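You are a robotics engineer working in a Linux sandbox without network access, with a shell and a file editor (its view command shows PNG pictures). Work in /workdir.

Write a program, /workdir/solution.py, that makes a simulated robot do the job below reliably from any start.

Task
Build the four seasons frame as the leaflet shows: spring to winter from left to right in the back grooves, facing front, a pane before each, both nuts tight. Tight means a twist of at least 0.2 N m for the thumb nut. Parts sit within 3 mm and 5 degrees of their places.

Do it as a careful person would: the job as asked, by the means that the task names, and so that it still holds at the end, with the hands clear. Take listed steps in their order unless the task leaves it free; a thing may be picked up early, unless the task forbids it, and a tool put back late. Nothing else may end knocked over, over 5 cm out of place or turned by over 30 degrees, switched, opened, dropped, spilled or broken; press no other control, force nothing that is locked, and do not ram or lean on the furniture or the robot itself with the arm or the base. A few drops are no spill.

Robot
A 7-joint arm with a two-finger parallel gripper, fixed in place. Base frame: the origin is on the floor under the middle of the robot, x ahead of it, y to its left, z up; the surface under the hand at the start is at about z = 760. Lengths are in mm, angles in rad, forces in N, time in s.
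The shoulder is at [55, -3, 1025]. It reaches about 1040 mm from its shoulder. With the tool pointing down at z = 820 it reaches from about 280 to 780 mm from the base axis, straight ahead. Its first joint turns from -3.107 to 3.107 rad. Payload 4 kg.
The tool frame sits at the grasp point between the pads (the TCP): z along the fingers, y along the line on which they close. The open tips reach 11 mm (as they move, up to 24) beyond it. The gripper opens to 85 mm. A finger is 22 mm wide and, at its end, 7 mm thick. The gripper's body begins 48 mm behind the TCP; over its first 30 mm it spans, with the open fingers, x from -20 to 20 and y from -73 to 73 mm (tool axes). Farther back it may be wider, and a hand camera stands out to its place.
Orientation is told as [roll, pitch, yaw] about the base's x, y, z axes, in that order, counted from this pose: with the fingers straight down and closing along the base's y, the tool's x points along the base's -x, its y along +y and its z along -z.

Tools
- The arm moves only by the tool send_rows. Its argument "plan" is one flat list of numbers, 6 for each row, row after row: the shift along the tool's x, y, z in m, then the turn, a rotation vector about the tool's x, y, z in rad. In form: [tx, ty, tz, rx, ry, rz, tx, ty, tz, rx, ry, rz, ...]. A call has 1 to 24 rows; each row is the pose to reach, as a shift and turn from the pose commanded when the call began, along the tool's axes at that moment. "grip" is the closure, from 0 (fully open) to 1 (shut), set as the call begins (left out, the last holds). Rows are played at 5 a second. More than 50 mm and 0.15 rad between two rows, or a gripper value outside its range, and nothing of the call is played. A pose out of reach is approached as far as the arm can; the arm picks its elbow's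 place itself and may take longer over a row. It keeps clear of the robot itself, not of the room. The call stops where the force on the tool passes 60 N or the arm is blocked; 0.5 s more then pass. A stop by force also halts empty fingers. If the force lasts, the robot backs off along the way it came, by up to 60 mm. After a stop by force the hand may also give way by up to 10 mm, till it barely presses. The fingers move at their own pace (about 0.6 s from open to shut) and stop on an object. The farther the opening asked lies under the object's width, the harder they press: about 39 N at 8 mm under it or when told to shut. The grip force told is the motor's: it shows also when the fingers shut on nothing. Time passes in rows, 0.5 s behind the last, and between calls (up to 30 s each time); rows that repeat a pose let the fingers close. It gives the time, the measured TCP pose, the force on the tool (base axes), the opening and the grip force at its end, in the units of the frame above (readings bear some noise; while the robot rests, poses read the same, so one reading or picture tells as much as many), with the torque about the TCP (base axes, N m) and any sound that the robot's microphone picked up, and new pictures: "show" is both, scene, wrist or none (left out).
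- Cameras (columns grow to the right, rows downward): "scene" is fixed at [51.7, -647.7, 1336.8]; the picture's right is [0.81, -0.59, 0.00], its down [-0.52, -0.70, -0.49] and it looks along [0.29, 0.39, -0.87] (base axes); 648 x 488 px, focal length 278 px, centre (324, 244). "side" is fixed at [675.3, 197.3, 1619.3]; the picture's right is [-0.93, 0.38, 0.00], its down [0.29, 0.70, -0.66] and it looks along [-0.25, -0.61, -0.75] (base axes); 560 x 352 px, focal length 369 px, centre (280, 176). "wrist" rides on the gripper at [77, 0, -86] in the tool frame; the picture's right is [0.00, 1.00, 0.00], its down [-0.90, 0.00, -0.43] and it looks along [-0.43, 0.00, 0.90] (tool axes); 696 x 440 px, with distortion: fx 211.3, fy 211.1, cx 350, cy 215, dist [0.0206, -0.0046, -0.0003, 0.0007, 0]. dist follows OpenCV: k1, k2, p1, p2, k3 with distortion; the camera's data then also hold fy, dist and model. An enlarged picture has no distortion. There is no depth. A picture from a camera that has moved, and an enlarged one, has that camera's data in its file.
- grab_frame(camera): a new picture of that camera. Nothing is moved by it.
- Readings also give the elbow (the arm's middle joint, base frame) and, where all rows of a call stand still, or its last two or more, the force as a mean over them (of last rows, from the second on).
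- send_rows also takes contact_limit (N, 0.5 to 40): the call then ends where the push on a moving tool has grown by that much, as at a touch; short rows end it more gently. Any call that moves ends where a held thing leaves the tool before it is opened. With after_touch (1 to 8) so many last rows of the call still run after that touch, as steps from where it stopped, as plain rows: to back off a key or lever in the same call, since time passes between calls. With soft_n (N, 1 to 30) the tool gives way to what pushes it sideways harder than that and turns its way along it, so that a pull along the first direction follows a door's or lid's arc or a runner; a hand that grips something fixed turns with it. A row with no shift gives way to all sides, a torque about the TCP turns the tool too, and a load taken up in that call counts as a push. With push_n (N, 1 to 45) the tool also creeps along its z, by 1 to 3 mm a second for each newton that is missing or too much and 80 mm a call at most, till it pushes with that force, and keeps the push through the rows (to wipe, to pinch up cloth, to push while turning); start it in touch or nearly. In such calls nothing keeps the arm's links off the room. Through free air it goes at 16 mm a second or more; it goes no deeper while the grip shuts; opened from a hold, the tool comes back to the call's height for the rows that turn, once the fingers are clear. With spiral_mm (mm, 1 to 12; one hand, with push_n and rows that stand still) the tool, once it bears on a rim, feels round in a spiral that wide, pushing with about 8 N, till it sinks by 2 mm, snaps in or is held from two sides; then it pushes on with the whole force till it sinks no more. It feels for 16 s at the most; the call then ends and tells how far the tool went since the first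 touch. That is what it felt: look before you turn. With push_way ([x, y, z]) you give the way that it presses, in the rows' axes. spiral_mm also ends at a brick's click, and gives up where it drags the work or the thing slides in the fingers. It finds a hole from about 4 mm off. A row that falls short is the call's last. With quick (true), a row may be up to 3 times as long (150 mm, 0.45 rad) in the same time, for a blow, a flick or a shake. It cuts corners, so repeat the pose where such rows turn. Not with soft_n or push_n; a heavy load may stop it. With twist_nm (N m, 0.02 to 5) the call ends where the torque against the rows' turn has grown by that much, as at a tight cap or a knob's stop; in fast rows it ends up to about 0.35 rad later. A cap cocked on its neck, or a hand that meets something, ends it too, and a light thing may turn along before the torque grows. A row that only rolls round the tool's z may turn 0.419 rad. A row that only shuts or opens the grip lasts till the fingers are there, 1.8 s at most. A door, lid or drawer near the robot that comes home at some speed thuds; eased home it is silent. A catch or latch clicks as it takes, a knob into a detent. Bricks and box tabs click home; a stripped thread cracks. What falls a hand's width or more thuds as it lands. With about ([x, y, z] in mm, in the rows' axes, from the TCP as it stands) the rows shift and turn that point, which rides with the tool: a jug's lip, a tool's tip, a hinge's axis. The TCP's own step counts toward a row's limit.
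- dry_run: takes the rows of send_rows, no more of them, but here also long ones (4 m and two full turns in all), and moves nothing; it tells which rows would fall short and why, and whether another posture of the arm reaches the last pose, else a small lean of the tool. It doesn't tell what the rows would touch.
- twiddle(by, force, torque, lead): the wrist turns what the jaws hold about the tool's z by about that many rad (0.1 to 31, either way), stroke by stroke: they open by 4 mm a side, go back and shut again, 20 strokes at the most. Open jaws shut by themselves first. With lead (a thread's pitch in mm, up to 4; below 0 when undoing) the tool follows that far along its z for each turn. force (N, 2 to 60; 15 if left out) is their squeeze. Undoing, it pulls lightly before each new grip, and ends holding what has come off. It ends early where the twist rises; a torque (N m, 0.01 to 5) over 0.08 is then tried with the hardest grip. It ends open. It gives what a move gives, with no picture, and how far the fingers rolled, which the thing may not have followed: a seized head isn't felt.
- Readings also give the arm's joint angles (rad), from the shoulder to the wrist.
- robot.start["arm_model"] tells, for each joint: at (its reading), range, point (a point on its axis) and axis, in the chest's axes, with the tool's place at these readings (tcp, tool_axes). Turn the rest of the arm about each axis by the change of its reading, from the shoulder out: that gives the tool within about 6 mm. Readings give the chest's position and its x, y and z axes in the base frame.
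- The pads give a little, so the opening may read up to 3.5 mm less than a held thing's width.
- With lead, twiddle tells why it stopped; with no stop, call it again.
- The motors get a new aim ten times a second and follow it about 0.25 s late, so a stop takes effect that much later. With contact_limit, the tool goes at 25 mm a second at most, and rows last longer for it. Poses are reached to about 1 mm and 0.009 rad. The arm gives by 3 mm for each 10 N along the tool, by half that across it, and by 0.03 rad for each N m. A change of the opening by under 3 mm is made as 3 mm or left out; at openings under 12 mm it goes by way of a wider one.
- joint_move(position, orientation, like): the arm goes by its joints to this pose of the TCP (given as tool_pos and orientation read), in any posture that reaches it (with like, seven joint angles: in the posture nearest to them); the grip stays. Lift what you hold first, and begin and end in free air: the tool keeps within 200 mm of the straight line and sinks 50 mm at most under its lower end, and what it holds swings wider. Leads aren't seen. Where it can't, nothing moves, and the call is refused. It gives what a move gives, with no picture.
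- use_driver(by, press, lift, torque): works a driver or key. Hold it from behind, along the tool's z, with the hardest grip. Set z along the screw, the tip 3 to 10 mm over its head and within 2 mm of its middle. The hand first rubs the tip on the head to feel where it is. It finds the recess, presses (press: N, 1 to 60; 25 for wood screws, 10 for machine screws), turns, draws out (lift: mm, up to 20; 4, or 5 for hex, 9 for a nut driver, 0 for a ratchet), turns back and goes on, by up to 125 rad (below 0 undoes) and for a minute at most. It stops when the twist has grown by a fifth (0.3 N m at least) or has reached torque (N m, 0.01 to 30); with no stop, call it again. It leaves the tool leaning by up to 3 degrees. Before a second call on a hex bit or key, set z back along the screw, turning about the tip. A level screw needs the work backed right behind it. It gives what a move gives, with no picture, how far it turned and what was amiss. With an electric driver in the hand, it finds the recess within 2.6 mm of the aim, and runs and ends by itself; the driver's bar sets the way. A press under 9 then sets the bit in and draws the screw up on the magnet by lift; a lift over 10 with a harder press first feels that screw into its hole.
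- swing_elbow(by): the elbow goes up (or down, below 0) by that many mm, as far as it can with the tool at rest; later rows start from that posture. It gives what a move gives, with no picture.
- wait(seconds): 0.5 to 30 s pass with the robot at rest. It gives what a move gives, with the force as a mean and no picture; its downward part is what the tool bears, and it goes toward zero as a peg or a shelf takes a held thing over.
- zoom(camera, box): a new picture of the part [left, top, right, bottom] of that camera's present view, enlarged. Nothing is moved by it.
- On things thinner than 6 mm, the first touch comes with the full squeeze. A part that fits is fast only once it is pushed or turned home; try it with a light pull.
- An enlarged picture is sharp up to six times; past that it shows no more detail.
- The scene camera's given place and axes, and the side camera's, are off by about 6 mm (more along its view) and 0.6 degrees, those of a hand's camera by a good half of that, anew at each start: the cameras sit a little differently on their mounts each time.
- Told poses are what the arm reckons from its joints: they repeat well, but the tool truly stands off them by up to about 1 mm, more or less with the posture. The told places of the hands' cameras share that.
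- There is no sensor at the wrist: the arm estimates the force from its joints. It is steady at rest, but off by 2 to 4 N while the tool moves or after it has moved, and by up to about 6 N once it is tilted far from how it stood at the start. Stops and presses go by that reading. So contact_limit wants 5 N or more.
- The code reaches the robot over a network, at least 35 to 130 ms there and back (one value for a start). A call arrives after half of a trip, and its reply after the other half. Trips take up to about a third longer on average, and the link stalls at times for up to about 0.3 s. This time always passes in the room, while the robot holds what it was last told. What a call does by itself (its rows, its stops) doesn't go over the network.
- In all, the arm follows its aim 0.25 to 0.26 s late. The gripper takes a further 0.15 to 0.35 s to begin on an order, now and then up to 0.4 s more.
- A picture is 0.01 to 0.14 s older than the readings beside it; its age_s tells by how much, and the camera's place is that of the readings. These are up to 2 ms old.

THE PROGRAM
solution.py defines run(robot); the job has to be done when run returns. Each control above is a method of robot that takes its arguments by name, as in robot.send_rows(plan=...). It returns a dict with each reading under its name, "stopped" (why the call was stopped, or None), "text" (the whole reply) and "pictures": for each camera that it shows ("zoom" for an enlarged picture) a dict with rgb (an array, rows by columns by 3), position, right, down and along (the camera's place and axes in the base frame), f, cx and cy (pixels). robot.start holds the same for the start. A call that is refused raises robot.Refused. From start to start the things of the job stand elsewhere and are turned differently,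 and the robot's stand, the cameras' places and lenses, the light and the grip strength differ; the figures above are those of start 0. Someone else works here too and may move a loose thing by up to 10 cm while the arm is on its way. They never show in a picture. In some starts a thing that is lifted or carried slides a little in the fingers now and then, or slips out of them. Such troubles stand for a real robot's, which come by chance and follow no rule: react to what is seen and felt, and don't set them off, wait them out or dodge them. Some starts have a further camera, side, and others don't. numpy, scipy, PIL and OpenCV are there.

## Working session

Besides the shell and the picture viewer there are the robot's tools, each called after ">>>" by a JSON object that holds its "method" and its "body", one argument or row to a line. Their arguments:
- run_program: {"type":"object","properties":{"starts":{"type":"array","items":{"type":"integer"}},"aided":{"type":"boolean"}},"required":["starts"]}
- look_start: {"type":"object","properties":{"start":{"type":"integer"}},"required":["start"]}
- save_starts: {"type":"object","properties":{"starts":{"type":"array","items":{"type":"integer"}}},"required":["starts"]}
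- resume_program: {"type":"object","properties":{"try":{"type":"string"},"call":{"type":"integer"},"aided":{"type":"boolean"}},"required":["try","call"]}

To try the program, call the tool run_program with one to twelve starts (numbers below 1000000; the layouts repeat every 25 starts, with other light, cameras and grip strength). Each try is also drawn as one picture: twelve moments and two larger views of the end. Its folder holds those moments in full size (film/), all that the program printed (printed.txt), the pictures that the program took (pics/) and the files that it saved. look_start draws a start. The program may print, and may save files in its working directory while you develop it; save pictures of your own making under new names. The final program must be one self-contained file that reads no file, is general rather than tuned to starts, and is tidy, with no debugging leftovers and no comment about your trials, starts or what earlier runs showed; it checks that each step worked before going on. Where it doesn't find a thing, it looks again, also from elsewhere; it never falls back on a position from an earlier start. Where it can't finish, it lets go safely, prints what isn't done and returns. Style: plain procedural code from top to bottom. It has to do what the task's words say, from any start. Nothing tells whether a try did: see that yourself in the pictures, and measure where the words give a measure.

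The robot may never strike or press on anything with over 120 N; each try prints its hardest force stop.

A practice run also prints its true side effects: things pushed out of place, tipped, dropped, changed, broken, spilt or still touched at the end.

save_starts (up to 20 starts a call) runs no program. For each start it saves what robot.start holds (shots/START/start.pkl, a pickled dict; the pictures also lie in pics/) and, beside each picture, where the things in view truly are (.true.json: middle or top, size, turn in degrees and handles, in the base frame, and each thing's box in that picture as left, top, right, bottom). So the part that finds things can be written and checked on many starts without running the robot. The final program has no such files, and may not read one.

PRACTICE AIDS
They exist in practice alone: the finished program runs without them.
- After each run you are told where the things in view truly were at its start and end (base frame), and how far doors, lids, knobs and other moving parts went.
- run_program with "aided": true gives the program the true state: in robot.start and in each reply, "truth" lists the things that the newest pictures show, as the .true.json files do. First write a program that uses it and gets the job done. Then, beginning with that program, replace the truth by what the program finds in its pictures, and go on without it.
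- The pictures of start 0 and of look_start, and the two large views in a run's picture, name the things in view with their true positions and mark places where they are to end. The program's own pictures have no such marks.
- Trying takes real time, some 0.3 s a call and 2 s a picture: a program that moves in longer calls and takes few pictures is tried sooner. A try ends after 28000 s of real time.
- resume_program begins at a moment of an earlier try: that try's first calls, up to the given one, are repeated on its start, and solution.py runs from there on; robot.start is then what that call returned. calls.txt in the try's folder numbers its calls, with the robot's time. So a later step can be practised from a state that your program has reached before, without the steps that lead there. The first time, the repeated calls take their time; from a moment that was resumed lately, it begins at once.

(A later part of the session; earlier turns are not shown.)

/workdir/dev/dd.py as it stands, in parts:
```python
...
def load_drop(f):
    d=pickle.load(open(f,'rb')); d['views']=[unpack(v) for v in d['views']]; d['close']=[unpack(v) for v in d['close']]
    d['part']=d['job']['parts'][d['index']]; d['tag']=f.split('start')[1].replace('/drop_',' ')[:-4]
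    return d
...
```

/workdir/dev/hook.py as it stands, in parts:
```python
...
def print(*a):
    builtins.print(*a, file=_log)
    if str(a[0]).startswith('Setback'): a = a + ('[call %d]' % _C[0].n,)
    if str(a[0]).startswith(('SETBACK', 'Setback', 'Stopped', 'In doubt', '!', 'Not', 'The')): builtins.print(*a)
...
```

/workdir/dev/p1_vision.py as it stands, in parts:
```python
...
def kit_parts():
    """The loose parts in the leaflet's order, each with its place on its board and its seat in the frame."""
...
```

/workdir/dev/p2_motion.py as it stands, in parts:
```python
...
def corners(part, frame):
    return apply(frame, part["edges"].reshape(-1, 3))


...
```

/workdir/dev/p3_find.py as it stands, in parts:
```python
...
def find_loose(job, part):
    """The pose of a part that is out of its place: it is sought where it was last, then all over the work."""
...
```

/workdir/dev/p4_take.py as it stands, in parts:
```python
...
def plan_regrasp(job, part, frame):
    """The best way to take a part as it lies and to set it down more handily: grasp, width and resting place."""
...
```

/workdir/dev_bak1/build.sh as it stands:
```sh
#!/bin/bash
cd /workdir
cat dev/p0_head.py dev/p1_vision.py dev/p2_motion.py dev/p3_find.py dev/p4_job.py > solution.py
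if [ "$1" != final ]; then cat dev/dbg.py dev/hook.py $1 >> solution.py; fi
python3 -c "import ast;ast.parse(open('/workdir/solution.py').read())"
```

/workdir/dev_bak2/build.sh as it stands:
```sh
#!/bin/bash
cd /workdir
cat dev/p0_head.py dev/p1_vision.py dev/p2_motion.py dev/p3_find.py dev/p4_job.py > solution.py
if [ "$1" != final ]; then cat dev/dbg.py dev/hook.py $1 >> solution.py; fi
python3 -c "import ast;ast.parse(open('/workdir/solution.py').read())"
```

```bash
cd /workdir && cat dev/p4_take.py
```

```text
# ---------------------------------------------------------------- gripping, carrying and setting down

def grasp_costs(job, tools, width, boxes, reach=EASY_REACH):
    """How awkward it is to close or open the fingers on a width at each tool pose; infinite if it can't be done."""
    tools = np.asarray(tools)
    costs = np.full(len(tools), np.inf)
    able = np.flatnonzero(workable(job, tools, reach) & workable(job, raised(tools, 20), reach))
    able = able[hand_gaps(tools[able], width, boxes).min(1) > -1.6]
    tools = tools[able]
    gaps = np.min([hand_gaps(tools @ pose((0, 0, -back)), width + PLAY, boxes)
                   for back in np.linspace(3, APPROACH, 4)], axis=0)
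    behind_work = carried(inv(job["base"]) @ tools, hand_balls(width)[:, :3])[..., 1].max(1) - 170
    cost = (0.2 * np.sum(np.maximum(4 - gaps, 0) ** 2, axis=1) + 0.3 * np.maximum(behind_work, 0)
            + 8 * np.arccos(np.clip(-tools[:, 2, 2], -1, 1)) ** 2)
    costs[able] = np.where(gaps.min(1) > 0.5, cost, np.inf)
    return costs


def grasps_from_above(point, azimuth):
    """Tool poses with the shut fingertips at a point, the most upright first."""
    return [tool_pose(point, azimuth, pitch) @ pose((0, 0, -fingertip(0)))
            for pitch in np.radians(sorted(range(-32, 33, 2), key=abs))]


def usual_grasp(job, part, frame):
    """The tool pose on a standing part from which it can go straight into the frame, or None."""
    if lean(frame) > 0.15:
        return None
    point, width = USUAL_GRIPS[part["name"]]
    azimuth = heading(frame) + np.pi * (abs(wrap(heading(frame) - bearing(frame))) > 2.5)
    for lift, reach in product((0, 4.5), (EASY_REACH, FULL_REACH)):
        tools = [raised(t, lift + 6 * abs(t[2, 0])) for t in grasps_from_above(apply(frame, point), azimuth)]
        for tool, cost in zip(tools, grasp_costs(job, tools, width, known_boxes(job), reach)):
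            if np.isfinite(cost):
                return tool
    return None


def take(job, part, frame, grasp, width):
    """Comes down from above, grips a part that lies at frame, and lifts it clear of all else."""
    back = grasp @ pose((0, 0, -APPROACH))
    glide(job, [within_reach(job, raised(back, 25)), within_reach(job, back)], grip=closure(width + PLAY))
    follow(job, [grasp, grasp], 10, contact_limit=15)
    if np.linalg.norm(difference(grasp, job["tool"])[:3]) > 3.5 or abs(set_opening(job, 0) - width) > 2.2:
        raise Setback("the fingers did not get round a %s" % part["name"])
    held = inv(job["tool"]) @ frame
    trace(job, 'gripped', held)
    across = held[:3, np.argmax(np.abs(held[1, :3]))]
    pads = pose((0, 0, fingertip(width) - 10))
    held = pads @ pose(axes=rot(np.cross(across * np.sign(across[1]), (0, 1, 0)))) @ inv(pads) @ held
    held[1, 3] -= apply(held, part["model"]["bulk"].mean(1))[1]
    job.update({"held": held, "hold width": job["width"]})
    follow(job, [raised(job["aim"], 20)], 8)
    lift_clear(job, part)


def lift_clear(job, part):
    lowest = corners(part["model"], job["tool"] @ job["held"])[:, 2].min()
    glide(job, [within_reach(job, raised(job["aim"], max(0, job["table"] + CARRY_HEIGHT - lowest)))])


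def view_held(job, part):
    return in_hand(job, look(job, corners(part["model"], job["tool"] @ job["held"]), 15))


def sight_under_hand(job, part, name, points):
    """Measures the base or a board anew around some of its points, past the part in the fingers."""
    view = look(job, apply(job[name], points), 5)
    if not sight_assembly(job, name, [view], (1, 1, 0.3, 0.001, 0.001, 0.002),
                          placed_boxes(part["model"], job["tool"] @ job["held"])):
        raise Setback("the %s is not where it was" % name)
    return job[name]


def height_over(job, held, frame):
    return (inv(frame) @ job["tool"] @ held)[2, 3]


def enter_corner_first(job, held, mouth, corner, play, tilt, press):
    """Dips a leading corner into an opening, slides it against the opening's side and sets the part upright.

    Tells whether the part has entered.
    """
    corner, tilt = np.array(corner, float), np.array(tilt)
    side = np.sign(corner)

    def tool_for(outward, depth, share):
        axes = rot(share * tilt)
        spot = corner + side * outward - (0, 0, depth)
        return mouth @ pose(spot - axes @ corner, axes) @ inv(held)

    glide(job, [tool_for(play - 1.8, -9, 1)], 20)
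    align(job, tool_for(play - 1.8, -3, 1), apply(held, corner))
    trace(job, 'aligned', inv(mouth) @ job["tool"] @ held @ pose(corner))
    follow(job, [tool_for(play - 1.8, press, 1)], 2)
    trace(job, 'dipped', inv(mouth) @ job["tool"] @ held @ pose(corner))
    follow(job, [tool_for(play + 2.2, press, 1)], 1)
    trace(job, 'slid', inv(mouth) @ job["tool"] @ held @ pose(corner))
    follow(job, [tool_for(play + 1.5, press + 0.5, 0.5), tool_for(play + 0.5, press + 1.5, 0.2),
                 tool_for(0, press + 3, 0)], 4)
    trace(job, 'upright', inv(mouth) @ job["tool"] @ held @ pose(corner))
    return height_over(job, held, mouth) < -press - 0.5


def free_table(job):
    """The middle of the free strip of table in front of the base."""
    return job["base"] @ pose((0, -88, -BASE_HEIGHT))


def resting_places(job, part):
    """Poses in which a part can be set down, as (a cost for the work that then remains, pose, holder or None)."""
    shape, name = part["model"], part["name"]
    if name == "rail":
        return [(0, job["post board"] @ part["place"] @ twin, None) for twin in shape["twins"]]
    rests = []
    for roll in (np.pi / 2, 0) if name == "post" else (np.pi / 2,):
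        axes = rot((0, np.pi / 2, 0)) @ rot_z(roll)
        lying = pose((0, 0, np.abs(axes[2]) @ np.ptp(shape["bulk"], axis=1) / 2), axes) @ pose(-shape["bulk"].mean(1))
        rests += [(60, free_table(job) @ lying @ twin, None) for twin in shape["twins"]]
    if name == "post":
        return rests + [(0, free_table(job) @ pose((x, 10, 0), rot_z(k * np.pi / 6)), None)
                        for x in (-90, 0, 90) for k in range(12)]
    taken = [p["place"] for p in job["parts"] if p["state"] == "stored" and p["board"] == "plate board"]
    for place in (pose((x, y, 0)) for x in (48, -48) for y in (-100, -34)):
        if not any(np.allclose(place, other) for other in taken):
            holder = job["plate board"] @ place
            rests += [(120 * (name == "picture" and twin[2, 2] < 0), holder @ twin, holder) for twin in shape["twins"]]
    return rests


def best_rests(job, part, grips, width):
    """For each grip (a tool pose in the part's frame), the cost of the best resting place, and that place."""
    rests = resting_places(job, part)
    tools = np.concatenate([rest @ grips for _, rest, _ in rests])
    costs = grasp_costs(job, tools, width, known_boxes(job)).reshape(len(rests), -1) + [[r[0]] for r in rests]
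    return costs.min(0), [rests[i][1:] for i in costs.argmin(0)]


def plan_regrasp(job, part, frame):
    """The best way to take a part as it lies and to set it down more handily: grasp, width and resting place."""
    shape = part["model"]
    best_cost, best = np.inf, None
    for axis, width, points, least in shape["grips"]:
        grips, costs = [], []
        for side, angle, point, depth in product((1, -1), np.radians(range(0, 360, 15)), points, (0, 4, 10)):
            across = side * np.eye(3)[axis]
            along = rot(angle * across) @ np.eye(3)[axis - 1]
            grips.append(pose(point + (least + depth - fingertip(width)) * along,
                              np.c_[np.cross(across, along), across, along]))
            costs.append(-0.5 * depth)
        grips = np.array(grips)
        costs = np.where(hand_gaps(grips, width, shape["boxes"]).min(1) > -0.6, costs, np.inf)
        costs += grasp_costs(job, frame @ grips, width, known_boxes(job))
        for tool in part["tried"]:
            costs += 50 * np.exp(-np.linalg.norm(carried(frame @ grips, HAND_MARKS) - apply(tool, HAND_MARKS),
                                                 axis=2).max(1) / 15)
        able = np.argsort(costs)[:min(np.isfinite(costs).sum(), 250)]
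        if len(able):
            more, rests = best_rests(job, part, grips[able], width)
            index = np.argmin(costs[able] + more)
            debug('plan', width, len(able), round(costs[able[index]], 1), round(more[index], 1))
            if costs[able[index]] + more[index] < best_cost:
                best_cost, best = costs[able[index]] + more[index], (frame @ grips[able[index]], width, rests[index])
    if best is None:
        raise Setback("a %s lies where the hand can't take it" % part["name"])
    return best


def slot_into_holder(job, part, rest, holder):
    place = inv(job["plate board"]) @ holder
    held = job["held"] @ inv(rest) @ holder
    board = sight_under_hand(job, part, "plate board", around(place[:3, 3], 75))
    mouth = raised(board @ place, HOLDER_HEIGHT)
    away = 1 if held[2, 1] >= 0 else -1
    for side in (1, -1, 1):
        if enter_corner_first(job, held, mouth, (side * PLATE_WIDTH / 2, away * 1.5, 0), 0.6,
                              (-0.3 * away, 0.1 * side, 0), 2.5):
            follow(job, [raised(job["aim"], 3 - HOLDER_HEIGHT)], 2, contact_limit=8)
            trace(job, 'home', inv(mouth) @ job["tool"] @ held)
            if height_over(job, held, mouth) < -9:
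                return
        glide(job, [raised(job["aim"], 14 - height_over(job, held, mouth))], 5)
    raise Setback("a %s did not go into a holder" % part["name"])


def set_down(job, part, rest, holder):
    """Carries the held part to a resting place, lets go of it there and draws the hand back."""
    swing(job, rest @ inv(job["held"]))
    views = []
    for height in (65, 36):
        glide(job, [within_reach(job, raised(rest, height) @ inv(job["held"]))])
        views.append(view_held(job, part))
    across = np.abs(job["held"][1, :3])
    job["held"] = fit(views, part["model"], job["held"], np.r_[2.5 - 2.1 * across, 0.012 + 0.03 * across])["frame"]
    debug('truth', truth_in(job, part, job['tool'] @ job["held"]))
    if holder is not None:
        slot_into_holder(job, part, rest, holder)
    else:
        glide(job, [raised(rest, 8) @ inv(job["held"])], 15)
        if touch(job, 12):
            follow(job, [raised(job["aim"], 2)] * 2)
        trace(job, 'down', inv(rest) @ job["tool"] @ job["held"])
    release(job, job["width"] + PLAY)
    part["set down"] = True
    draw_back(job)


def draw_back(job):
    """Draws the open hand back along its fingers, and brings it high up in its usual attitude."""
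    job["aim"] = job["tool"]
    follow(job, [job["aim"] @ pose((0, 0, -APPROACH))], 15)
    swing(job, tool_pose(job["tool"][:3, 3], bearing(job["tool"])))


def regrasp(job, part, frame):
    """Takes a part that has fallen or is hard to reach, and sets it down so that it is easier to take."""
    grasp, width, rest = plan_regrasp(job, part, frame)
    debug('regrasp', width, 'tool z', (inv(job['base']) @ grasp)[:3, 2].round(2), 'rest', (inv(job['base']) @ rest[0])[:3, 2:].T.round(1).tolist(), (inv(job['base']) @ rest[0] @ inv(frame) @ grasp)[:3, 2].round(2))
    part["tried"].append(grasp)
    swing(job, grasp)
    take(job, part, frame, grasp, width)
    part["tried"].clear()
    set_down(job, part, *rest)


def lay_nut_flat(job, spots):
    """Sets the held nut down on a part of the post board that is free of these spots."""
    held = job["held"]
    places = [apply(job["post board"], (-5, y, NUT_HEIGHT + 1.5)) for y in (-50, -10, 30)]
    place = max(places, key=lambda p: min([np.linalg.norm((p - s)[:2]) for s in spots] + [70]))
    slant = np.arctan2(held[0, 2], -held[2, 2])
    tool = tool_pose((0, 0, 0), np.arctan2(place[1], place[0]), np.clip(slant, -0.3, 0.7))
    tool[:3, 3] = place - apply(tool @ held, (0, 0, 0))
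    travel(job, raised(tool, 15), tool[2, 3] + CARRY_HEIGHT)
    follow(job, [tool, tool], 3, contact_limit=8)
    release(job, 40)
    glide(job, [raised(job["tool"], 60)])


def put_away(job, part, plainly):
    """Sets down the held part: in a handy place if there is one, else as it hangs onto the free table."""
    lift_clear(job, part)
    if part["name"] == "nut":
        lay_nut_flat(job, [])
        return
    costs, rests = best_rests(job, part, inv(job["held"])[None], job["hold width"])
    if plainly or np.isinf(costs[0]):
        frame = job["tool"] @ job["held"]
        points = np.r_[corners(part["model"], frame), apply(job["tool"], hand_balls(job["width"])[:6, :3])]
        shift = free_table(job)[:3, 3] - (*points[:, :2].mean(0), points[:, 2].min())
        rests = [(pose(shift) @ frame, None)]
    set_down(job, part, *rests[0])


def let_go(job):
    """After a setback: sets down what the fingers still hold and brings the hand clear."""
    for attempt in range(4):
        try:
            job["aim"] = job["tool"]
            if job["held"] is not None:
                put_away(job, job["part"], attempt > 0)
            else:
                set_opening(job, job["width"] + PLAY)
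                draw_back(job)
            return
        except (Setback, job["robot"].Refused) as trouble:
            print("Setback while letting go:", trouble)
```

```bash
cd /workdir && cat dev/p5_job.py
```

```text
# ---------------------------------------------------------------- fitting the parts into the frame

def measure_held(job, part, rest):
    """Finds how a part sits in the fingers: its length by a touch on rest, its lean from two pictures."""
    hover = raised(rest, 22) @ inv(job["held"])
    travel(job, hover, job["table"] + CARRY_HEIGHT + hover[2, 3] - rest[2, 3] - 22)
    views = [view_held(job, part)]
    glide(job, [raised(hover, -8)], 10)
    if not touch(job, 26):
        raise Setback("a %s is not in the fingers as it was" % part["name"])
    frame = job["tool"] @ job["held"]
    debug('touch', round(rest[2, 3] - frame[2, 3], 2))
    job["held"] = inv(job["tool"]) @ raised(frame, rest[2, 3] - frame[2, 3])
    glide(job, [raised(rest, 14) @ inv(job["held"])], 10)
    views.append(view_held(job, part))
    job["held"] = fit(views, part["model"], job["held"], (2.5, 0.4, 0.15, 0.006, 0.04, 0.006))["frame"]
    debug('truth', truth_in(job, part, job['tool'] @ job["held"]))
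    return job["held"]


def sight_base(job, part, x):
    return sight_under_hand(job, part, "base", [(x + dx, y, z) for dx in (-70, 70) for y in (-34, 34) for z in (0, 60)])


def insert_post(job, part):
    x = part["seat"][0, 3]
    sy = 1 if x >= 0 else -1
    for sx in (1, -1, 1, -1):
        held = measure_held(job, part, job["base"] @ pose((x, 21, 0)) @ QUARTER_TURN)
        mouth = sight_base(job, part, x) @ pose((x, 0, 0)) @ QUARTER_TURN
        if enter_corner_first(job, held, mouth, (8 * sx, 3 * sy, 0), 0.35, (-0.21 * sy, 0.09 * sx, 0), 2.6):
            follow(job, [raised(job["aim"], -TENON)], 2, contact_limit=12)
            trace(job, 'home', inv(mouth) @ job["tool"] @ held)
            if height_over(job, held, mouth) < 1.5 - TENON:
                release(job, 28)
                glide(job, [raised(job["tool"], 70)])
                return
        glide(job, [raised(job["aim"], 14 - height_over(job, held, mouth))], 5)
    raise Setback("a post did not go into its mortise")


def insert_plate(job, part):
    """Slides a picture or a pane down its grooves, as far as the fingers have room, and lets go."""
    x, y = part["seat"][:2, 3]
    inward = -np.sign(x)
    for side in (-inward, inward, -inward, inward):
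        held = measure_held(job, part, job["base"] @ pose((x + inward * PITCH / 2, 0, POST_TOP)))
        base = sight_base(job, part, x)
        mouth = base @ pose((x, y, POST_TOP))
        if enter_corner_first(job, held, mouth, (side * PLATE_WIDTH / 2, 0, 0), 0.7, (0, side * 0.14, 0), 4.0):
            tools = [raised(job["tool"], -depth) for depth in np.arange(height_over(job, held, base) + 3)]
            gaps = hand_gaps(tools, 14, placed_boxes(assembly(job, "base"), base)).min(1)
            sink = np.sum(np.minimum.accumulate(gaps) > 2.5)
            start = job["tool"][2, 3]
            follow(job, [raised(job["aim"], -sink)], 5, contact_limit=10)
            trace(job, 'home', inv(base @ part["seat"]) @ job["tool"] @ held)
            if start - job["tool"][2, 3] > sink - 5:
                release(job, 16)
                glide(job, [raised(job["tool"], 50), camera_pose(job, apply(base, (x + 30, -90, 250)), heading(base))])
                return
        glide(job, [raised(job["aim"], 14 - height_over(job, held, mouth))], 10)
    raise Setback("a %s did not go into its grooves" % part["name"])


def lay_rail(job, part):
    for _ in range(4):
        hover = raised(job["base"], STUD_TOP + 16) @ inv(job["held"])
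        travel(job, hover, hover[2, 3] + 17)
        view = look(job, apply(job["tool"] @ job["held"], [(x, y, 10) for x in (50, 142) for y in (-20, 20)]))
        held = job["held"] = fit([in_hand(job, view)], RAIL, job["held"], (3, 0.4, 2, 0.006, 0.02, 0.008))["frame"]
        debug('truth', truth_in(job, part, job['tool'] @ held))
        base = sight_base(job, part, 75)
        align(job, raised(base, STUD_TOP + 3) @ inv(held), held[:3, 3])
        trace(job, 'aligned', inv(base) @ job["tool"] @ held)
        follow(job, [raised(job["aim"], POST_TOP - STUD_TOP - 6)], 1.5, contact_limit=8)
        trace(job, 'home', inv(base) @ job["tool"] @ held)
        if height_over(job, held, base) < POST_TOP + 5:
            release(job, 46)
            glide(job, [raised(job["tool"], 50), camera_pose(job, apply(base, (30, -90, 330)), heading(base))])
            return
    raise Setback("the rail did not go onto the studs")


def at_seat(job, part, frame):
    """Whether a part with this pose is in its seat."""
    twins = part["model"]["twins"][:{"picture": 1, "post": 2}.get(part["name"], 4)]
    misses = [difference(job["base"] @ part["seat"], frame @ twin) for twin in twins]
    return any(np.abs(miss[:3]).max() < 2.4 and np.abs(miss[3:]).max() < 0.06 for miss in misses)


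def looks_seated(job, part):
    """Looks at a part's seat from where the hand is, and tells whether the part is in it."""
    frame = job["base"] @ part["seat"]
    view = look(job, corners(part["model"], frame))
    boxes = known_boxes(job, part)
    found = fit([view], part["model"], frame, (1, 1, 0.6 if part["name"] == "rail" else 3, 0.01, 0.01, 0.01), boxes)
    debug('seated', difference(frame, found["frame"]).round(3), truth_in(job, part, frame), likeness(part, [view], frame, boxes) if part["name"] == "picture" else '')
    if part["name"] == "picture" and likeness(part, [view], frame, boxes) < 0.5:
        return False
    return found["quality"] > 0.35 and at_seat(job, part, found["frame"])


def fit_part(job, part):
    """One attempt at a post, picture, pane or the rail, wherever it is. Tells whether it is now in its seat."""
    if part["seat"] is None:
        read_seasons(job)
    frame = sight_stored(job, part) if part["state"] == "stored" else find_loose(job, part)
    if at_seat(job, part, frame):
        return True
    if part["name"] != "picture" and abs(wrap(heading(frame) - bearing(frame))) > 2.5:
        frame = frame @ part["model"]["twins"][1]
    grasp = usual_grasp(job, part, frame)
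    if grasp is None or len(part["tried"]) > 1:
        regrasp(job, part, frame)
        return False
    part["tried"].append(grasp)
    travel(job, within_reach(job, raised(grasp, APPROACH + 25)), job["table"] + 165)
    take(job, part, frame, grasp, USUAL_GRIPS[part["name"]][1])
    part["tried"].clear()
    if part["name"] == "post":
        insert_post(job, part)
    elif part["name"] == "rail":
        lay_rail(job, part)
    else:
        insert_plate(job, part)
    return looks_seated(job, part)


# ---------------------------------------------------------------- the thumb nuts

def nut_grasp(job, nut, spots):
    """The tool pose from above on a nut's wheel that leaves the hand the most room."""
    boxes = known_boxes(job) + [box for spot in spots for box in placed_boxes(NUT, pose(spot + (0, 0, 8)))]
    point = apply(nut, (0, 0, -WHEEL_HEIGHT / 2)) + (0, 0, WHEEL_HEIGHT / 2 - NUT_GRIP)
    if lean(nut) > 0.3:
        point[2] = max(point[2], job["table"] + BOARD_HEIGHT + 0.5)
        turns = [np.clip(wrap(np.arctan2(nut[1, 2], nut[0, 2]) - bearing(nut)), -2.85, 2.85)]
    else:
        turns = np.radians(sorted(range(-160, 161, 10), key=abs))
    tools = np.concatenate([grasps_from_above(point, bearing(nut) + turn) for turn in turns])
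    room = np.minimum(hand_gaps(raised(tools, 1), 2 * NUT_RADIUS + PLAY, boxes).min(1), 5)
    score = np.round(room - 10 * np.abs(tools[:, 2, 0])) - 100 * ~workable(job, raised(tools, 10))
    return tools[np.argmax(score)]


def take_nut(job):
    """Grips a loose nut squarely by its wheel."""
    opening = 2 * NUT_RADIUS + PLAY
    for _ in range(5):
        nut, spots = find_nut(job)
        grasp = nut_grasp(job, nut, spots)
        back = within_reach(job, grasp @ pose((0, 0, -30)))
        travel(job, back, max(job["table"] + 170, back[2, 3]), grip=closure(opening))
        view = look(job, around(nut_middle(nut), 25))
        if fit([view], NUT, nut, (1, 1, 0.5, 0.01, 0.01, 0))["quality"] < 0.3:
            continue
        if (not follow(job, [grasp @ pose((0, 0, -12)), grasp, grasp], 10, contact_limit=10)
                or abs(set_opening(job, 0) - 2 * NUT_RADIUS) > 2.5):
            raise Setback("the fingers did not get round a thumb nut")
        held = inv(job["tool"]) @ nut
        trace(job, 'gripped', held)
        job.update({"held": held, "hold width": 2 * NUT_RADIUS - 2})
        glide(job, [raised(job["aim"], 15)], 10)
        if -held[2, 2] > np.cos(0.05):
            job["held"] = pose((held[0, 3], 0, held[2, 3]), np.diag([1.0, -1, -1]))
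            return
        lay_nut_flat(job, spots)
    raise Setback("a thumb nut could not be gripped")


def stud_top(job, part):
    return job["base"] @ pose((part["seat"][0, 3], 0, STUD_TOP))


def set_nut_on_stud(job, part):
    for _ in range(5):
        hover = raised(stud_top(job, part), NUT_HEIGHT + 32) @ inv(job["held"])
        travel(job, hover, hover[2, 3] + 10)
        view = look(job, around(apply(job["tool"] @ job["held"], (0, 0, 0)), 20))
        held = job["held"] = fit([in_hand(job, view)], NUT, job["held"], (2, 0.5, 1.2, 0.01, 0.05, 0))["frame"]
        sight_base(job, part, part["seat"][0, 3] - 20)
        stud = stud_top(job, part)
        align(job, raised(stud, NUT_HEIGHT + 4) @ inv(held), held[:3, 3])
        trace(job, 'aligned', inv(stud) @ job['tool'] @ held)
        touch(job, 14)
        trace(job, 'touched', inv(stud) @ job['tool'] @ held)
        if height_over(job, held, stud) > NUT_HEIGHT - 2:
            follow(job, [job["aim"]] * 2, push_n=8, spiral_mm=2.5)
            job["aim"] = job["tool"]
            trace(job, 'felt', inv(stud) @ job['tool'] @ held)
        if height_over(job, held, stud) < NUT_HEIGHT - 2:
            job["held"] = None
            return
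    raise Setback("a thumb nut did not go onto its stud")


def twiddle(job, angle, torque, **options):
    """Turns the nut between the fingers down its thread. Tells whether the twist rose before the angle was done."""
    reply = note(job, job["robot"].twiddle(by=angle, lead=THREAD_PITCH, torque=torque, **options))
    job["aim"] = job["tool"]
    return "twist" in str(reply["stopped"])


def over_stud(job, part, height):
    """The tool pose that grips a nut whose top is this high above its stud's top."""
    stud = stud_top(job, part)
    return tool_pose(apply(stud, (0, 0, height + fingertip(2 * NUT_RADIUS) - NUT_GRIP)), heading(stud))


def nut_height(job, part):
    """Looks at a stud from above. Tells how far its nut's top lies over its own, or None if it has no nut."""
    stud = stud_top(job, part)
    travel(job, over_stud(job, part, NUT_HEIGHT + 22), job["table"] + 175, grip=closure(44))
    found = fit([look(job, around(stud[:3, 3], 28))], NUT, raised(stud, 7), (0.5, 0.5, 4, 0.005, 0.005, 0))
    debug('nut height', found["frame"][2, 3] - stud[2, 3])
    return found["frame"][2, 3] - stud[2, 3] if found["quality"] > 0.35 else None


def screw_down(job, part, stopped):
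    """Turns the nut on a stud down until it bears on the rail, then tightens it. Tells whether that worked."""
    for _ in range(8):
        height = nut_height(job, part)
        if height is None:
            return False
        glide(job, [over_stud(job, part, height + 8)], 15, grip=closure(36))
        align(job, over_stud(job, part, height), (0, 0, fingertip(2 * NUT_RADIUS)))
        if stopped and height < NUT_TOP - STUD_TOP + 2.2:
            debug('before', truth_nut(job, stud_top(job, part)))
            twiddle(job, 1.0, FINAL_TORQUE, force=60)
            debug('after', truth_nut(job, stud_top(job, part)))
            glide(job, [raised(job["aim"], 50)], grip=closure(44))
            return True
        stopped = twiddle(job, 31.0, RUN_DOWN_TORQUE)
    return False


def fit_nut(job, part):
    """One attempt at a thumb nut. Tells whether it is now tight."""
    if part["state"] == "stored" or nut_height(job, part) is None:
        take_nut(job)
        part["state"] = "loose"
        set_nut_on_stud(job, part)
        twiddle(job, 6.0, RUN_DOWN_TORQUE)
    return screw_down(job, part, False)


# ---------------------------------------------------------------- the whole job

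def find_work(job):
    """Finds the base and the boards, and calibrates the hand's camera on the base."""
    for _ in range(3):
        try:
            survey(job)
            if job["base"][:2, 1] @ job["base"][:2, 3] < 0:
                job["base"] = turned_round(job["base"])
            calibrate(job)
            debug('calib', difference(np.eye(4), job["correction"]).round(4), job["base"][:3, 3], np.degrees(heading(job["base"])))
            return
        except Setback as trouble:
            print("Setback:", trouble)
    raise Setback("the kit was not found")


def install(job, part):
    """Works at one part until it is in its place, starting afresh from what is seen after each setback."""
    job["part"] = part
    for _ in range(9):
        try:
            if fit_nut(job, part) if part["name"] == "nut" else fit_part(job, part):
                part["state"] = "built"
                checkpoint(job)
                return
        except (Setback, job["robot"].Refused) as trouble:
            print("Setback:", trouble)
            let_go(job)
            survey(job)
        checkpoint(job)
    raise Setback("a %s could not be fitted" % part["name"])


def final_check(job):
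    """Tries the first nut once more, since the second has drawn the rail down, and looks over all the parts."""
    nut = job["parts"][-2]
    nut["state"] = "loose"
    install(job, nut)
    for part in job["parts"][:-2]:
        eye = apply(job["base"], (part["seat"][0, 3] + 10, -125, 250))
        travel(job, camera_pose(job, eye, heading(job["base"])), job["table"] + 180, grip=closure(85))
        if not looks_seated(job, part):
            print("In doubt: a %s does not look quite in its place." % part["name"])


def build(job):
    for part in job["parts"]:
        if part["state"] != "built":
            install(job, part)
    final_check(job)


def run(robot):
    start = robot.start
    job = {"robot": robot, "parts": kit_parts(), "held": None, "table": TABLE_Z, "correction": np.eye(4),
           "lens": start["pictures"]["wrist"],
           "shoulder": np.add(start["arm_model"]["point"][1], start["chest position"])}
    note(job, start)
    job["mount"] = inv(job["tool"]) @ picture_frame(job["lens"])
    try:
        move_joints(job, survey_pose(-0.75))
        find_work(job)
        checkpoint(job)
        build(job)
        print("The frame is built and both nuts are tight.")
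    except (Setback, robot.Refused) as trouble:
        print("Stopped:", trouble)
        let_go(job)
        print("Not done:", ", ".join(p["name"] for p in job["parts"] if p["state"] != "built"))
```

```bash
cd /workdir && cat dev/hook.py dev/dbg.py dev/build.sh dev/resume.py dev/noscrew.py dev/t3.py dev/dd.py dev/drops.py dev/scan.py
```

```text
# ---- development hooks
import pickle, sys, time, builtins
_log = open('log.txt', 'w', buffering=1)
def print(*a):
    builtins.print(*a, file=_log)
    if str(a[0]).startswith('Setback'): a = a + ('[call %d]' % _C[0].n,)
    if str(a[0]).startswith(('SETBACK', 'Setback', 'Stopped', 'In doubt', '!', 'Not', 'The')): builtins.print(*a)
def truth_nut(job, stud):
    T = job['robot'].grab_frame(camera='wrist').get('truth') or []
    return [(t['centre'], t['yaw']) for t in T if t['name'] == 'thumb nut' and np.linalg.norm(np.array(t['centre']) - stud[:3, 3]) < 20]
np.set_printoptions(suppress=True, linewidth=200)
_C = []; _fit = fit; _n = [0]; _LOG = []
def fit(views, part, guess, spread, others=()):
    r = _fit(views, part, guess, spread, others)
    _n[0] += 1
    who = sys._getframe(1).f_code.co_name
    if who in ('match_nut', '<genexpr>'):
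        _n[0] -= 1
        return r
    return report(who, views, part, guess, spread, others, r)
_match_nut = match_nut
def match_nut(views, centre, slack):
    t = time.process_time()
    r = _match_nut(views, centre, slack)
    _n[0] += 1
    report('match_nut %.1fs %s' % (time.process_time() - t, r is not None), views, NUT, pose(centre), slack, (), _fit(views, NUT, pose(centre) if r is None else r, [.01]*3+[0]*3))
    return r
def report(who, views, part, guess, spread, others, r):
    print('  fit%03d %s q=%.2f n=%d' % (_n[0], who, r['quality'], r['count']), r['frame'][:3, 3].round(1), 'yaw %.1f lean %.1f' % (np.degrees(heading(r['frame'])), np.degrees(lean(r['frame']))), 'd', (difference(guess, r['frame'])*[1,1,1,57.3,57.3,57.3]).round(1))
    for i, v in enumerate(views):
        cv2.imwrite('fit%03d_%d.jpg' % (_n[0], i), draw(v, part, r, i)[..., ::-1], [cv2.IMWRITE_JPEG_QUALITY, 85])
    pickle.dump(dict(views=[dict({k: x for k, x in v.items() if k not in ('features', 'rgb')}, png=cv2.imencode('.png', v['rgb'])[1]) for v in views], part=part, guess=guess, spread=spread, others=others, frame=r['frame']), open('fit%03d.pkl' % _n[0], 'wb'))
    return r
_note = note
def note(job, reply):
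    job['reply'] = reply
    for line in reply['text'].split('\n'):
        if not line.startswith(('time', 'tool_pos', 'orient', 'ft_f', 'mean f', 'wrist_t', 'width', 'grasp_f', 'joint', 'elbow', 'chest')):
            print('  [%.0f s, call %d] %s' % (reply['time'], getattr(job['robot'], 'n', 0), line[:140]))
    return _note(job, reply)
def trace(job, tag, frame=None):
    print('  %s t=%.0f' % (tag, job['reply']['time']), '' if frame is None else (difference(np.eye(4), frame)*[1,1,1,57.3,57.3,57.3]).round(1), 'F', job['reply']['ft_force'], 'w', job['width'])
class Counted:
    def __init__(self, robot, n=0):
        _C[:] = [self]; self._r = robot; self.n = n; self.start = robot.start; self.Refused = robot.Refused; self.last = robot.start
    def __getattr__(self, name):
        f = getattr(self._r, name)
        def g(**k):
            self.n += 1
            self.last = f(**k)
            return self.last
        return g
def checkpoint(job):
    n = job['robot'].n
    lens = dict(job['lens'], rgb=job['lens']['rgb'].shape)
    pickle.dump(dict({k: v for k, v in job.items() if k not in ('robot', 'reply')}, lens=lens, n=n, fits=_n[0]), open('state_%d.pkl' % n, 'wb'))
    print('== checkpoint call', n, 't', job['reply']['time'], ''.join(p['state'][0] for p in job['parts']))
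def truth_in(job, part, frame):
    T = job['robot'].last.get('truth')
    if not T: return None
    T = T['things'] if isinstance(T, dict) else T
    c = apply(frame, part['model']['boxes'][-1][1].mean(1)); T = [t for t in T if 'board' not in t['name']] or T
    if part['name'] == 'post': c = apply(frame, (0, 0, 51))
    if part['name'] == 'nut': c = nut_middle(frame)
    t = min(T, key=lambda t: np.linalg.norm(np.array(t['centre']) - c))
    return t['name'], (frame[:3, :3].T @ (np.array(t['centre']) - c)).round(1), t['yaw'], t['tilt']
_run = run
def run(robot):
    if 'RESUME' in globals():
        import base64
        job = pickle.loads(base64.b64decode(RESUME))
        job['robot'] = Counted(robot, job['n']); _n[0] = job['fits']
        job['lens']['rgb'] = np.zeros(job['lens']['rgb'], np.uint8)
        job['reply'] = robot.start
        return guarded(globals().get('experiment', build), job, job['robot'])
    c = Counted(robot)
    return guarded(_run, c, c)
def guarded(f, arg, c):
    try:
        f(arg)
        print('ALL DONE')
    except Setback as e:
        import traceback
        print('SETBACK at call', c.n, e, [fr.name for fr in traceback.extract_tb(e.__traceback__)])
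        for cam in ('wrist', 'scene'):
            r = c.grab_frame(camera=cam)
def debug(*a):
    print('  #', *a)
def draw(view, part, res, i=0, guess=None):
    im=view['rgb'].copy()
    if 'pieces' not in res: return im
    p=res['pieces']; m=p['view']==i
    uv=project(view,apply(res['frame'],p['points'][m])); n=p['normal'][m]; s=res['support'][m]/p['weight'][m]
    for u,nn,ss in zip(uv,n,s):
        t=np.array([nn[1],-nn[0]])*4
        cv2.line(im,tuple(np.rint((u-t)*16).astype(int)),tuple(np.rint((u+t)*16).astype(int)),(0,255,0) if ss>.3 else (255,0,0),1,cv2.LINE_AA,4)
    return im
def told(pic):
    A=np.array([pic['right'],pic['down'],pic['along']],float).T
    return pose(pic['position'],Rotation.from_matrix(A).as_matrix())
def edge_resid(views,part,res):
    p=res['pieces']; out={}
    for k in range(len(p['edge'])):
        if res['support'][k]<.15: continue
        v=views[p['view'][k]]
        r=(res['matches'][k]-project(v,apply(res['frame'],p['points'][k])))@p['normal'][k]
        out.setdefault(p['edge'][k],[]).append((r,p['jacobian'][k,:3]))
    for e,l in sorted(out.items()):
        J=np.array([x[1] for x in l]); r=np.array([x[0] for x in l])
        d=np.linalg.solve(J.T@J+np.eye(3)*.5,J.T@r)
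        print(part['edges'][e].round(1).tolist(),len(l),d.round(2))
#!/bin/bash
cd /workdir
cat dev/p0_head.py dev/p1_vision.py dev/p1b_search.py dev/p2_motion.py dev/p3_find.py dev/p4_take.py dev/p5_job.py > solution.py
if [ "$1" != final ]; then cat dev/dbg.py dev/hook.py $1 >> solution.py; fi
python3 -c "import ast;ast.parse(open('/workdir/solution.py').read())"
import sys,glob,base64,subprocess,os
run=glob.glob('/workdir/runs/%s*'%sys.argv[1])[0]
subprocess.run(['bash','/workdir/dev/build.sh']+sys.argv[3:],check=True)
d=open(run+'/state_%s.pkl'%sys.argv[2],'rb').read()
open('/workdir/solution.py','a').write('\nRESUME = %r\n'%base64.b64encode(d))
print(os.path.basename(run),sys.argv[2])


def twiddle(job, angle, torque, **options):
    set_opening(job, 40)
def screw_down(job, part, stopped):
    glide(job, [raised(job["aim"], 50)], grip=closure(44))
    return True
exec(open('/workdir/dev/dd.py').read())
def debug(*a): LOG.append(a)
def truth_in(*a): pass
MID={'post':(0,0,51),'picture':(0,0,43),'pane':(0,0,43),'rail':(0,0,5)}
ims=[]
for k in sys.argv[1:]:
  for f in sorted(glob.glob('runs/018*/drop_%s.pkl'%k)):
    d=load_drop(f); job=d['job']; LOG=[]; t=time.time()
    for p,n in zip(job['parts'],kit_parts()): p.update(model=n['model'],tried=[]); p.setdefault('seat',n['seat'])
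    part=d['part']; part['last seen']=d['lost']; part['print']=np.random.rand(27*31,3)
    seq=[d['views'],d['close']]
    def look_around(*a): 
        if not seq: raise Setback('out of views')
        return seq.pop(0)
    try:
        fr=find_loose(job,part); t1=time.time()
    except Setback as e: print(d['tag'],e); continue
    r=fit(d['close'],part['model'],fr,[.01]*3+[0]*3,known_boxes(job))
    msg='%s err %s tilt %d/%d q%.2f n%d %.0fs'%(d['tag'],(apply(fr,MID[k])-d['truth'][0]['centre']).round(1),np.degrees(lean(fr)),d['truth'][0]['tilt'],r['quality'],r['count'],t1-t)
    if usual_grasp(job,part,fr) is not None: print(msg,'USUAL',flush=True); continue
    try:
        g,w,rest=plan_regrasp(job,part,fr); B=inv(job['base'])
        print(msg,'| w',w,(B@g)[:3,2].round(1),'->',(B@rest[0])[:3,3].round(),(B@rest[0]@inv(fr)@g)[:3,2].round(1),[l[1:] for l in LOG if l[0]=='plan' and l[1]==w][0][1:],'%.0fs'%(time.time()-t1),flush=True)
    except Setback as e: print(msg,'| NO PLAN',flush=True)
exec(open('/workdir/dev/off.py').read())
def unpack(v):
    return make_view(dict(rgb=cv2.imdecode(v['png'],1),f=v['f'],cx=v['centre'][0]+.5,cy=v['centre'][1]+.5),v['frame'],v['boxes'])
def load_drop(f):
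    d=pickle.load(open(f,'rb')); d['views']=[unpack(v) for v in d['views']]; d['close']=[unpack(v) for v in d['close']]
    d['part']=d['job']['parts'][d['index']]; d['tag']=f.split('start')[1].replace('/drop_',' ')[:-4]
    return d
def sheet(ims,cols,out,scale=1):
    ims=list(ims)+[np.zeros_like(ims[0])]*(-len(ims)%cols)
    im=np.vstack([np.hstack(ims[i:i+cols]) for i in range(0,len(ims),cols)])
    cv2.imwrite(out,cv2.resize(im,None,fx=scale,fy=scale,interpolation=cv2.INTER_AREA)[...,::-1])
def label(im,t):
    im=im.copy(); cv2.putText(im,t,(6,26),0,.9,(255,255,0),2); return im


# practice only: build a few parts, then open the fingers somewhere on the way and photograph what fell
import json
def pack(v):
    return dict({k: x for k, x in v.items() if k not in ('features', 'rgb')}, png=cv2.imencode('.png', v['rgb'])[1])
def photograph(job, part, lost, tag):
    robot = job['robot']
    robot.wait(seconds=1.5)
    spot = np.r_[lost[:2, 3], job['table'] + 20]
    az = bearing(lost)
    zone = spot + np.array([(x, y, 0) for x in (-150, 150) for y in (-150, 150)]) @ rot_z(az).T
    views, truths = [], []
    for dx, dy in ((-120, -110), (-120, 110), (10, 0)):
        eye = spot + rot_z(az) @ (dx, dy, 330)
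        travel(job, camera_pose(job, eye, az, 0.44), job['table'] + 230, grip=0.0)
        views.append(look(job, zone, 0)); truths += robot.last.get('truth') or []
    key = {'post': 'post', 'picture': part.get('season', 'picture'), 'pane': 'pane', 'rail': 'rail', 'nut': 'nut'}[part['name']]
    T = [t for t in truths if key in t['name'] and 'board' not in t['name']]
    known = [apply(job['base'] @ p['seat'] if p['state'] == 'built' else job[p['board']] @ p['place'], (0, 0, 45)) for p in job['parts'] if p['name'] == part['name'] and p is not part and p['state'] in ('built', 'stored') and p['name'] != 'nut']
    T = [t for t in T if all(np.linalg.norm(np.array(t['centre']) - k) > 10 for k in known)]
    T.sort(key=lambda t: np.linalg.norm(np.array(t['centre'])[:2] - spot[:2]))
    close = []
    if T:
        c = np.array(T[0]['centre'], float)
        for dx, dy in ((-60, -70), (-60, 70), (60, 0)):
            eye = c + rot_z(az) @ (dx, dy, 0); eye[2] = job['table'] + 290
            travel(job, camera_pose(job, eye, az, 0.2), job['table'] + 190, grip=0.0)
            close.append(look(job, around(c, 150 if part['name'] == 'rail' else 65), 0))
        print('! %s %s at' % (tag, part['name']), apply(inv(job['base']), spot).round()[:2], '->', apply(inv(job['base']), c).round(), T[0]['tilt'])
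    else:
        print('! %s %s not seen' % (tag, part['name']))
    lens = dict(job['lens'], rgb=job['lens']['rgb'].shape)
    pickle.dump(dict(job=dict({k: v for k, v in job.items() if k not in ('robot', 'reply')}, lens=lens), index=[p is part for p in job['parts']].index(True),
                     lost=lost, views=[pack(v) for v in views], close=[pack(v) for v in close], truth=T[:1]), open('drop_%s.pkl' % part['name'], 'wb'))
def drop(job, part, rng):
    if part['name'] == 'nut':
        held = take_nut(job); target = job['base'] @ pose((STUD_X * rng.choice([-1, 1]), 0, STUD_TOP + 45))
    else:
        if part['name'] == 'rail':
            frame = job["post board"] @ part["place"]
            if np.dot(frame[:2, 0], frame[:2, 3]) < 0: part["place"] = turned_round(part["place"])
        frame = sight_stored(job, part, heading(job[part['board']] @ part['place']))
        point, w, target = {'post': ((0, 0, 70), 14, pose((rng.choice(MORTISES), 21, 128)) @ QUARTER_TURN), 'rail': ((38, 0, -3), 28, pose((0, 0, 135)))}.get(part['name'], ((0, 0, 62), 3, pose((rng.choice(BAYS), 0, 128))))
        held = take(job, part, frame, point, heading(frame), w); target = job['base'] @ target
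    part['state'] = 'loose'
    start = job['aim']; end = target @ inv(held)
    start = pulled_in(job, raised(start, max(0, end[2, 3] - start[2, 3])))
    share = float(np.clip(rng.uniform(-0.25, 1.25), 0, 1))
    step = difference(start, end)
    glide(job, [start, shifted(start, step * share)])
    lost = job['tool'] @ held
    set_opening(job, job['width'] + 14)
    photograph(job, part, lost, 'drop %.1f' % share)
def build(job):
    seed = int(abs(job['correction'][0, 3]) * 1e6) % 100000
    rng = np.random.default_rng(seed)
    count = int(rng.choice([0, 1, 2, 3, 3, 4, 5, 6, 7, 8]))
    parts = job['parts']
    try:
        for i, part in enumerate(parts[:count]):
            if i < 3:
                part["seat"] = pose((MORTISES[i], 0, -TENON)) @ QUARTER_TURN; build_post(job, part)
            else:
                if 'season' not in parts[3]: read_seasons(job)
                part["seat"] = pose((BAYS[list(SEASONS).index(part["season"])], GROOVE_Y, 0)) if i < 7 else pose((BAYS[10 - i], -GROOVE_Y, 0))
                build_plate(job, part)
        if 'season' not in parts[3]: read_seasons(job)
    except Setback as e:
        print('! real', e, job['reply']['stopped'])
        part['state'] = 'loose'
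        photograph(job, part, job['tool'], 'slip')
        if 'season' not in parts[3]: read_seasons(job)
    done = [p['name'] for p in parts if p['state'] == 'loose']
    for name in ('post', 'picture', 'pane', 'nut', 'rail'):
        left = [p for p in parts if p['name'] == name and p['state'] == 'stored']
        if left and name not in done:
            try:
                drop(job, left[0], rng)
            except Setback as e:
                print('! setback', name, e, job['reply']['stopped'])
                if left[0]['state'] == 'loose' or 'left' in str(job['reply']['stopped']):
                    left[0]['state'] = 'loose'; photograph(job, left[0], job['tool'], 'slip')
                else:
                    set_opening(job, 50); glide(job, [pulled_in(job, raised(job['tool'], 80))])
import sys,glob,re,os
import numpy as np
for d in sorted(glob.glob('/workdir/runs/%s_*'%sys.argv[1])):
    f=d+'/log.txt' if os.path.exists(d+'/log.txt') else d+'/printed.txt'
    L=open(f).read().split('\n')
    q={}
    for l in L:
        m=re.match(r'\s+fit\d+ (\w+) q=([\d.]+) n=(\d+)',l)
        if m and m[1] not in('find_assembly',): q.setdefault(m[1],[]).append(float(m[2]))
    touch=[float(l.split()[2]) for l in L if l.startswith('  # touch')]
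    print('==',os.path.basename(d),[l for l in L if 'checkpoint' in l][-1:] , 'DONE' if 'ALL DONE' in L else '')
    print('   minq',{k:min(v) for k,v in q.items()})
    print('   touch',touch,'aligned',sum('aligned' in l for l in L))
    for l in L:
        if re.search(r'SETBACK|Traceback|Error|out of reach|blocked|left|sound|thud|^ *!',l) or ('stopped' in l and 'as much as was asked' not in l and 'twist' not in l): print('  ',l[:200])
```

```bash
cd /workdir && cat dev/off.py && cat > dev/t4.py <<'EOF'
exec(open('/workdir/dev/dd.py').read())
def debug(*a): print(a)
def truth_in(*a): pass
import pickle,os
k=sys.argv[1]
for tag in sys.argv[2:]:
    f=glob.glob('runs/018*start%s/drop_%s.pkl'%(tag,k))[0]
    d=load_drop(f); job=d['job']
    for p,n in zip(job['parts'],kit_parts()): p.update(model=n['model'],tried=[]); p.setdefault('seat',n['seat'])
    part=d['part']; part['last seen']=d['lost']; part['print']=np.random.rand(27*31,3)
    seq=[d['views'],d['close']]
    def look_around(*a): return seq.pop(0)
    fr=find_loose(job,part)
    print(tag, (inv(job['base'])@fr).round(2), corners(part['model'],fr)[:,2].min())
    try: print(plan_regrasp(job,part,fr)[1])
    except Setback as e: print(e)
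EOF
bash dev/build.sh; python3 dev/t4.py pane 105 114 203
```

```text
import sys,pickle,glob,time
sys.path.insert(0,'/workdir/dev')
src=''.join(open('/workdir/dev/'+f).read() for f in ('p0_head.py','p1_vision.py','p1b_search.py','p2_motion.py','p3_find.py','p4_take.py','p5_job.py','dbg.py'))
exec(src)
from mont import mont
np.set_printoptions(suppress=True,linewidth=200)
def debug(*a): print('  #',*a)
def load(run,n):
    d=pickle.load(open(glob.glob('/workdir/runs/%s*/fit%03d.pkl'%(run,n))[0],'rb'))
    vs=[]
    for v in d['views']:
        rgb=cv2.imdecode(v['png'],1)
        w=make_view(dict(rgb=rgb,f=v['f'],cx=v['centre'][0]+.5,cy=v['centre'][1]+.5),v['frame'],v['boxes']); vs.append(w)
    d['views']=vs
    return d
def load_pic(path):
    import json
    j=json.load(open(path[:-4]+'.json')); j['rgb']=cv2.imread(path)[...,::-1].copy()
    return make_view(j,picture_frame(j))
(np.float64(0.87), array([ 339., -385.,  759.]))
(np.float64(0.86), array([ 341., -384.,  763.]))
(np.float64(0.79), array([ 340., -384.,  762.]))
(np.float64(0.77), array([ 340., -387.,  760.]))
('found', 'pane', None)
105 [[ -0.13   0.    -0.99  49.67]
 [ -0.99  -0.03   0.13 -81.77]
 [ -0.03   1.     0.   -18.52]
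 [  0.     0.     0.     1.  ]] 757.950275628197
a pane lies where the hand can't take it
(np.float64(0.91), array([ 315., -394.,  761.]))
(np.float64(0.88), array([ 315., -395.,  763.]))
(np.float64(0.87), array([ 315., -394.,  765.]))
(np.float64(0.86), array([ 316., -393.,  764.]))
('found', 'pane', None)
114 [[  -1.     -0.      0.01  -19.63]
 [   0.01   -0.01    1.   -131.53]
 [  -0.      1.      0.01  -20.2 ]
 [   0.      0.      0.      1.  ]] 758.1448509724734
a pane lies where the hand can't take it
(np.float64(0.91), array([ 546., -232.,  765.]))
(np.float64(0.9), array([ 547., -233.,  768.]))
(np.float64(0.87), array([ 546., -232.,  763.]))
(np.float64(0.86), array([ 547., -231.,  764.]))
('found', 'pane', None)
203 [[   0.98    0.17   -0.08 -144.51]
 [  -0.09   -0.     -1.    -46.39]
 [  -0.17    0.99    0.01  -14.61]
 [   0.      0.      0.      1.  ]] 758.0225695537274
a pane lies where the hand can't take it
```

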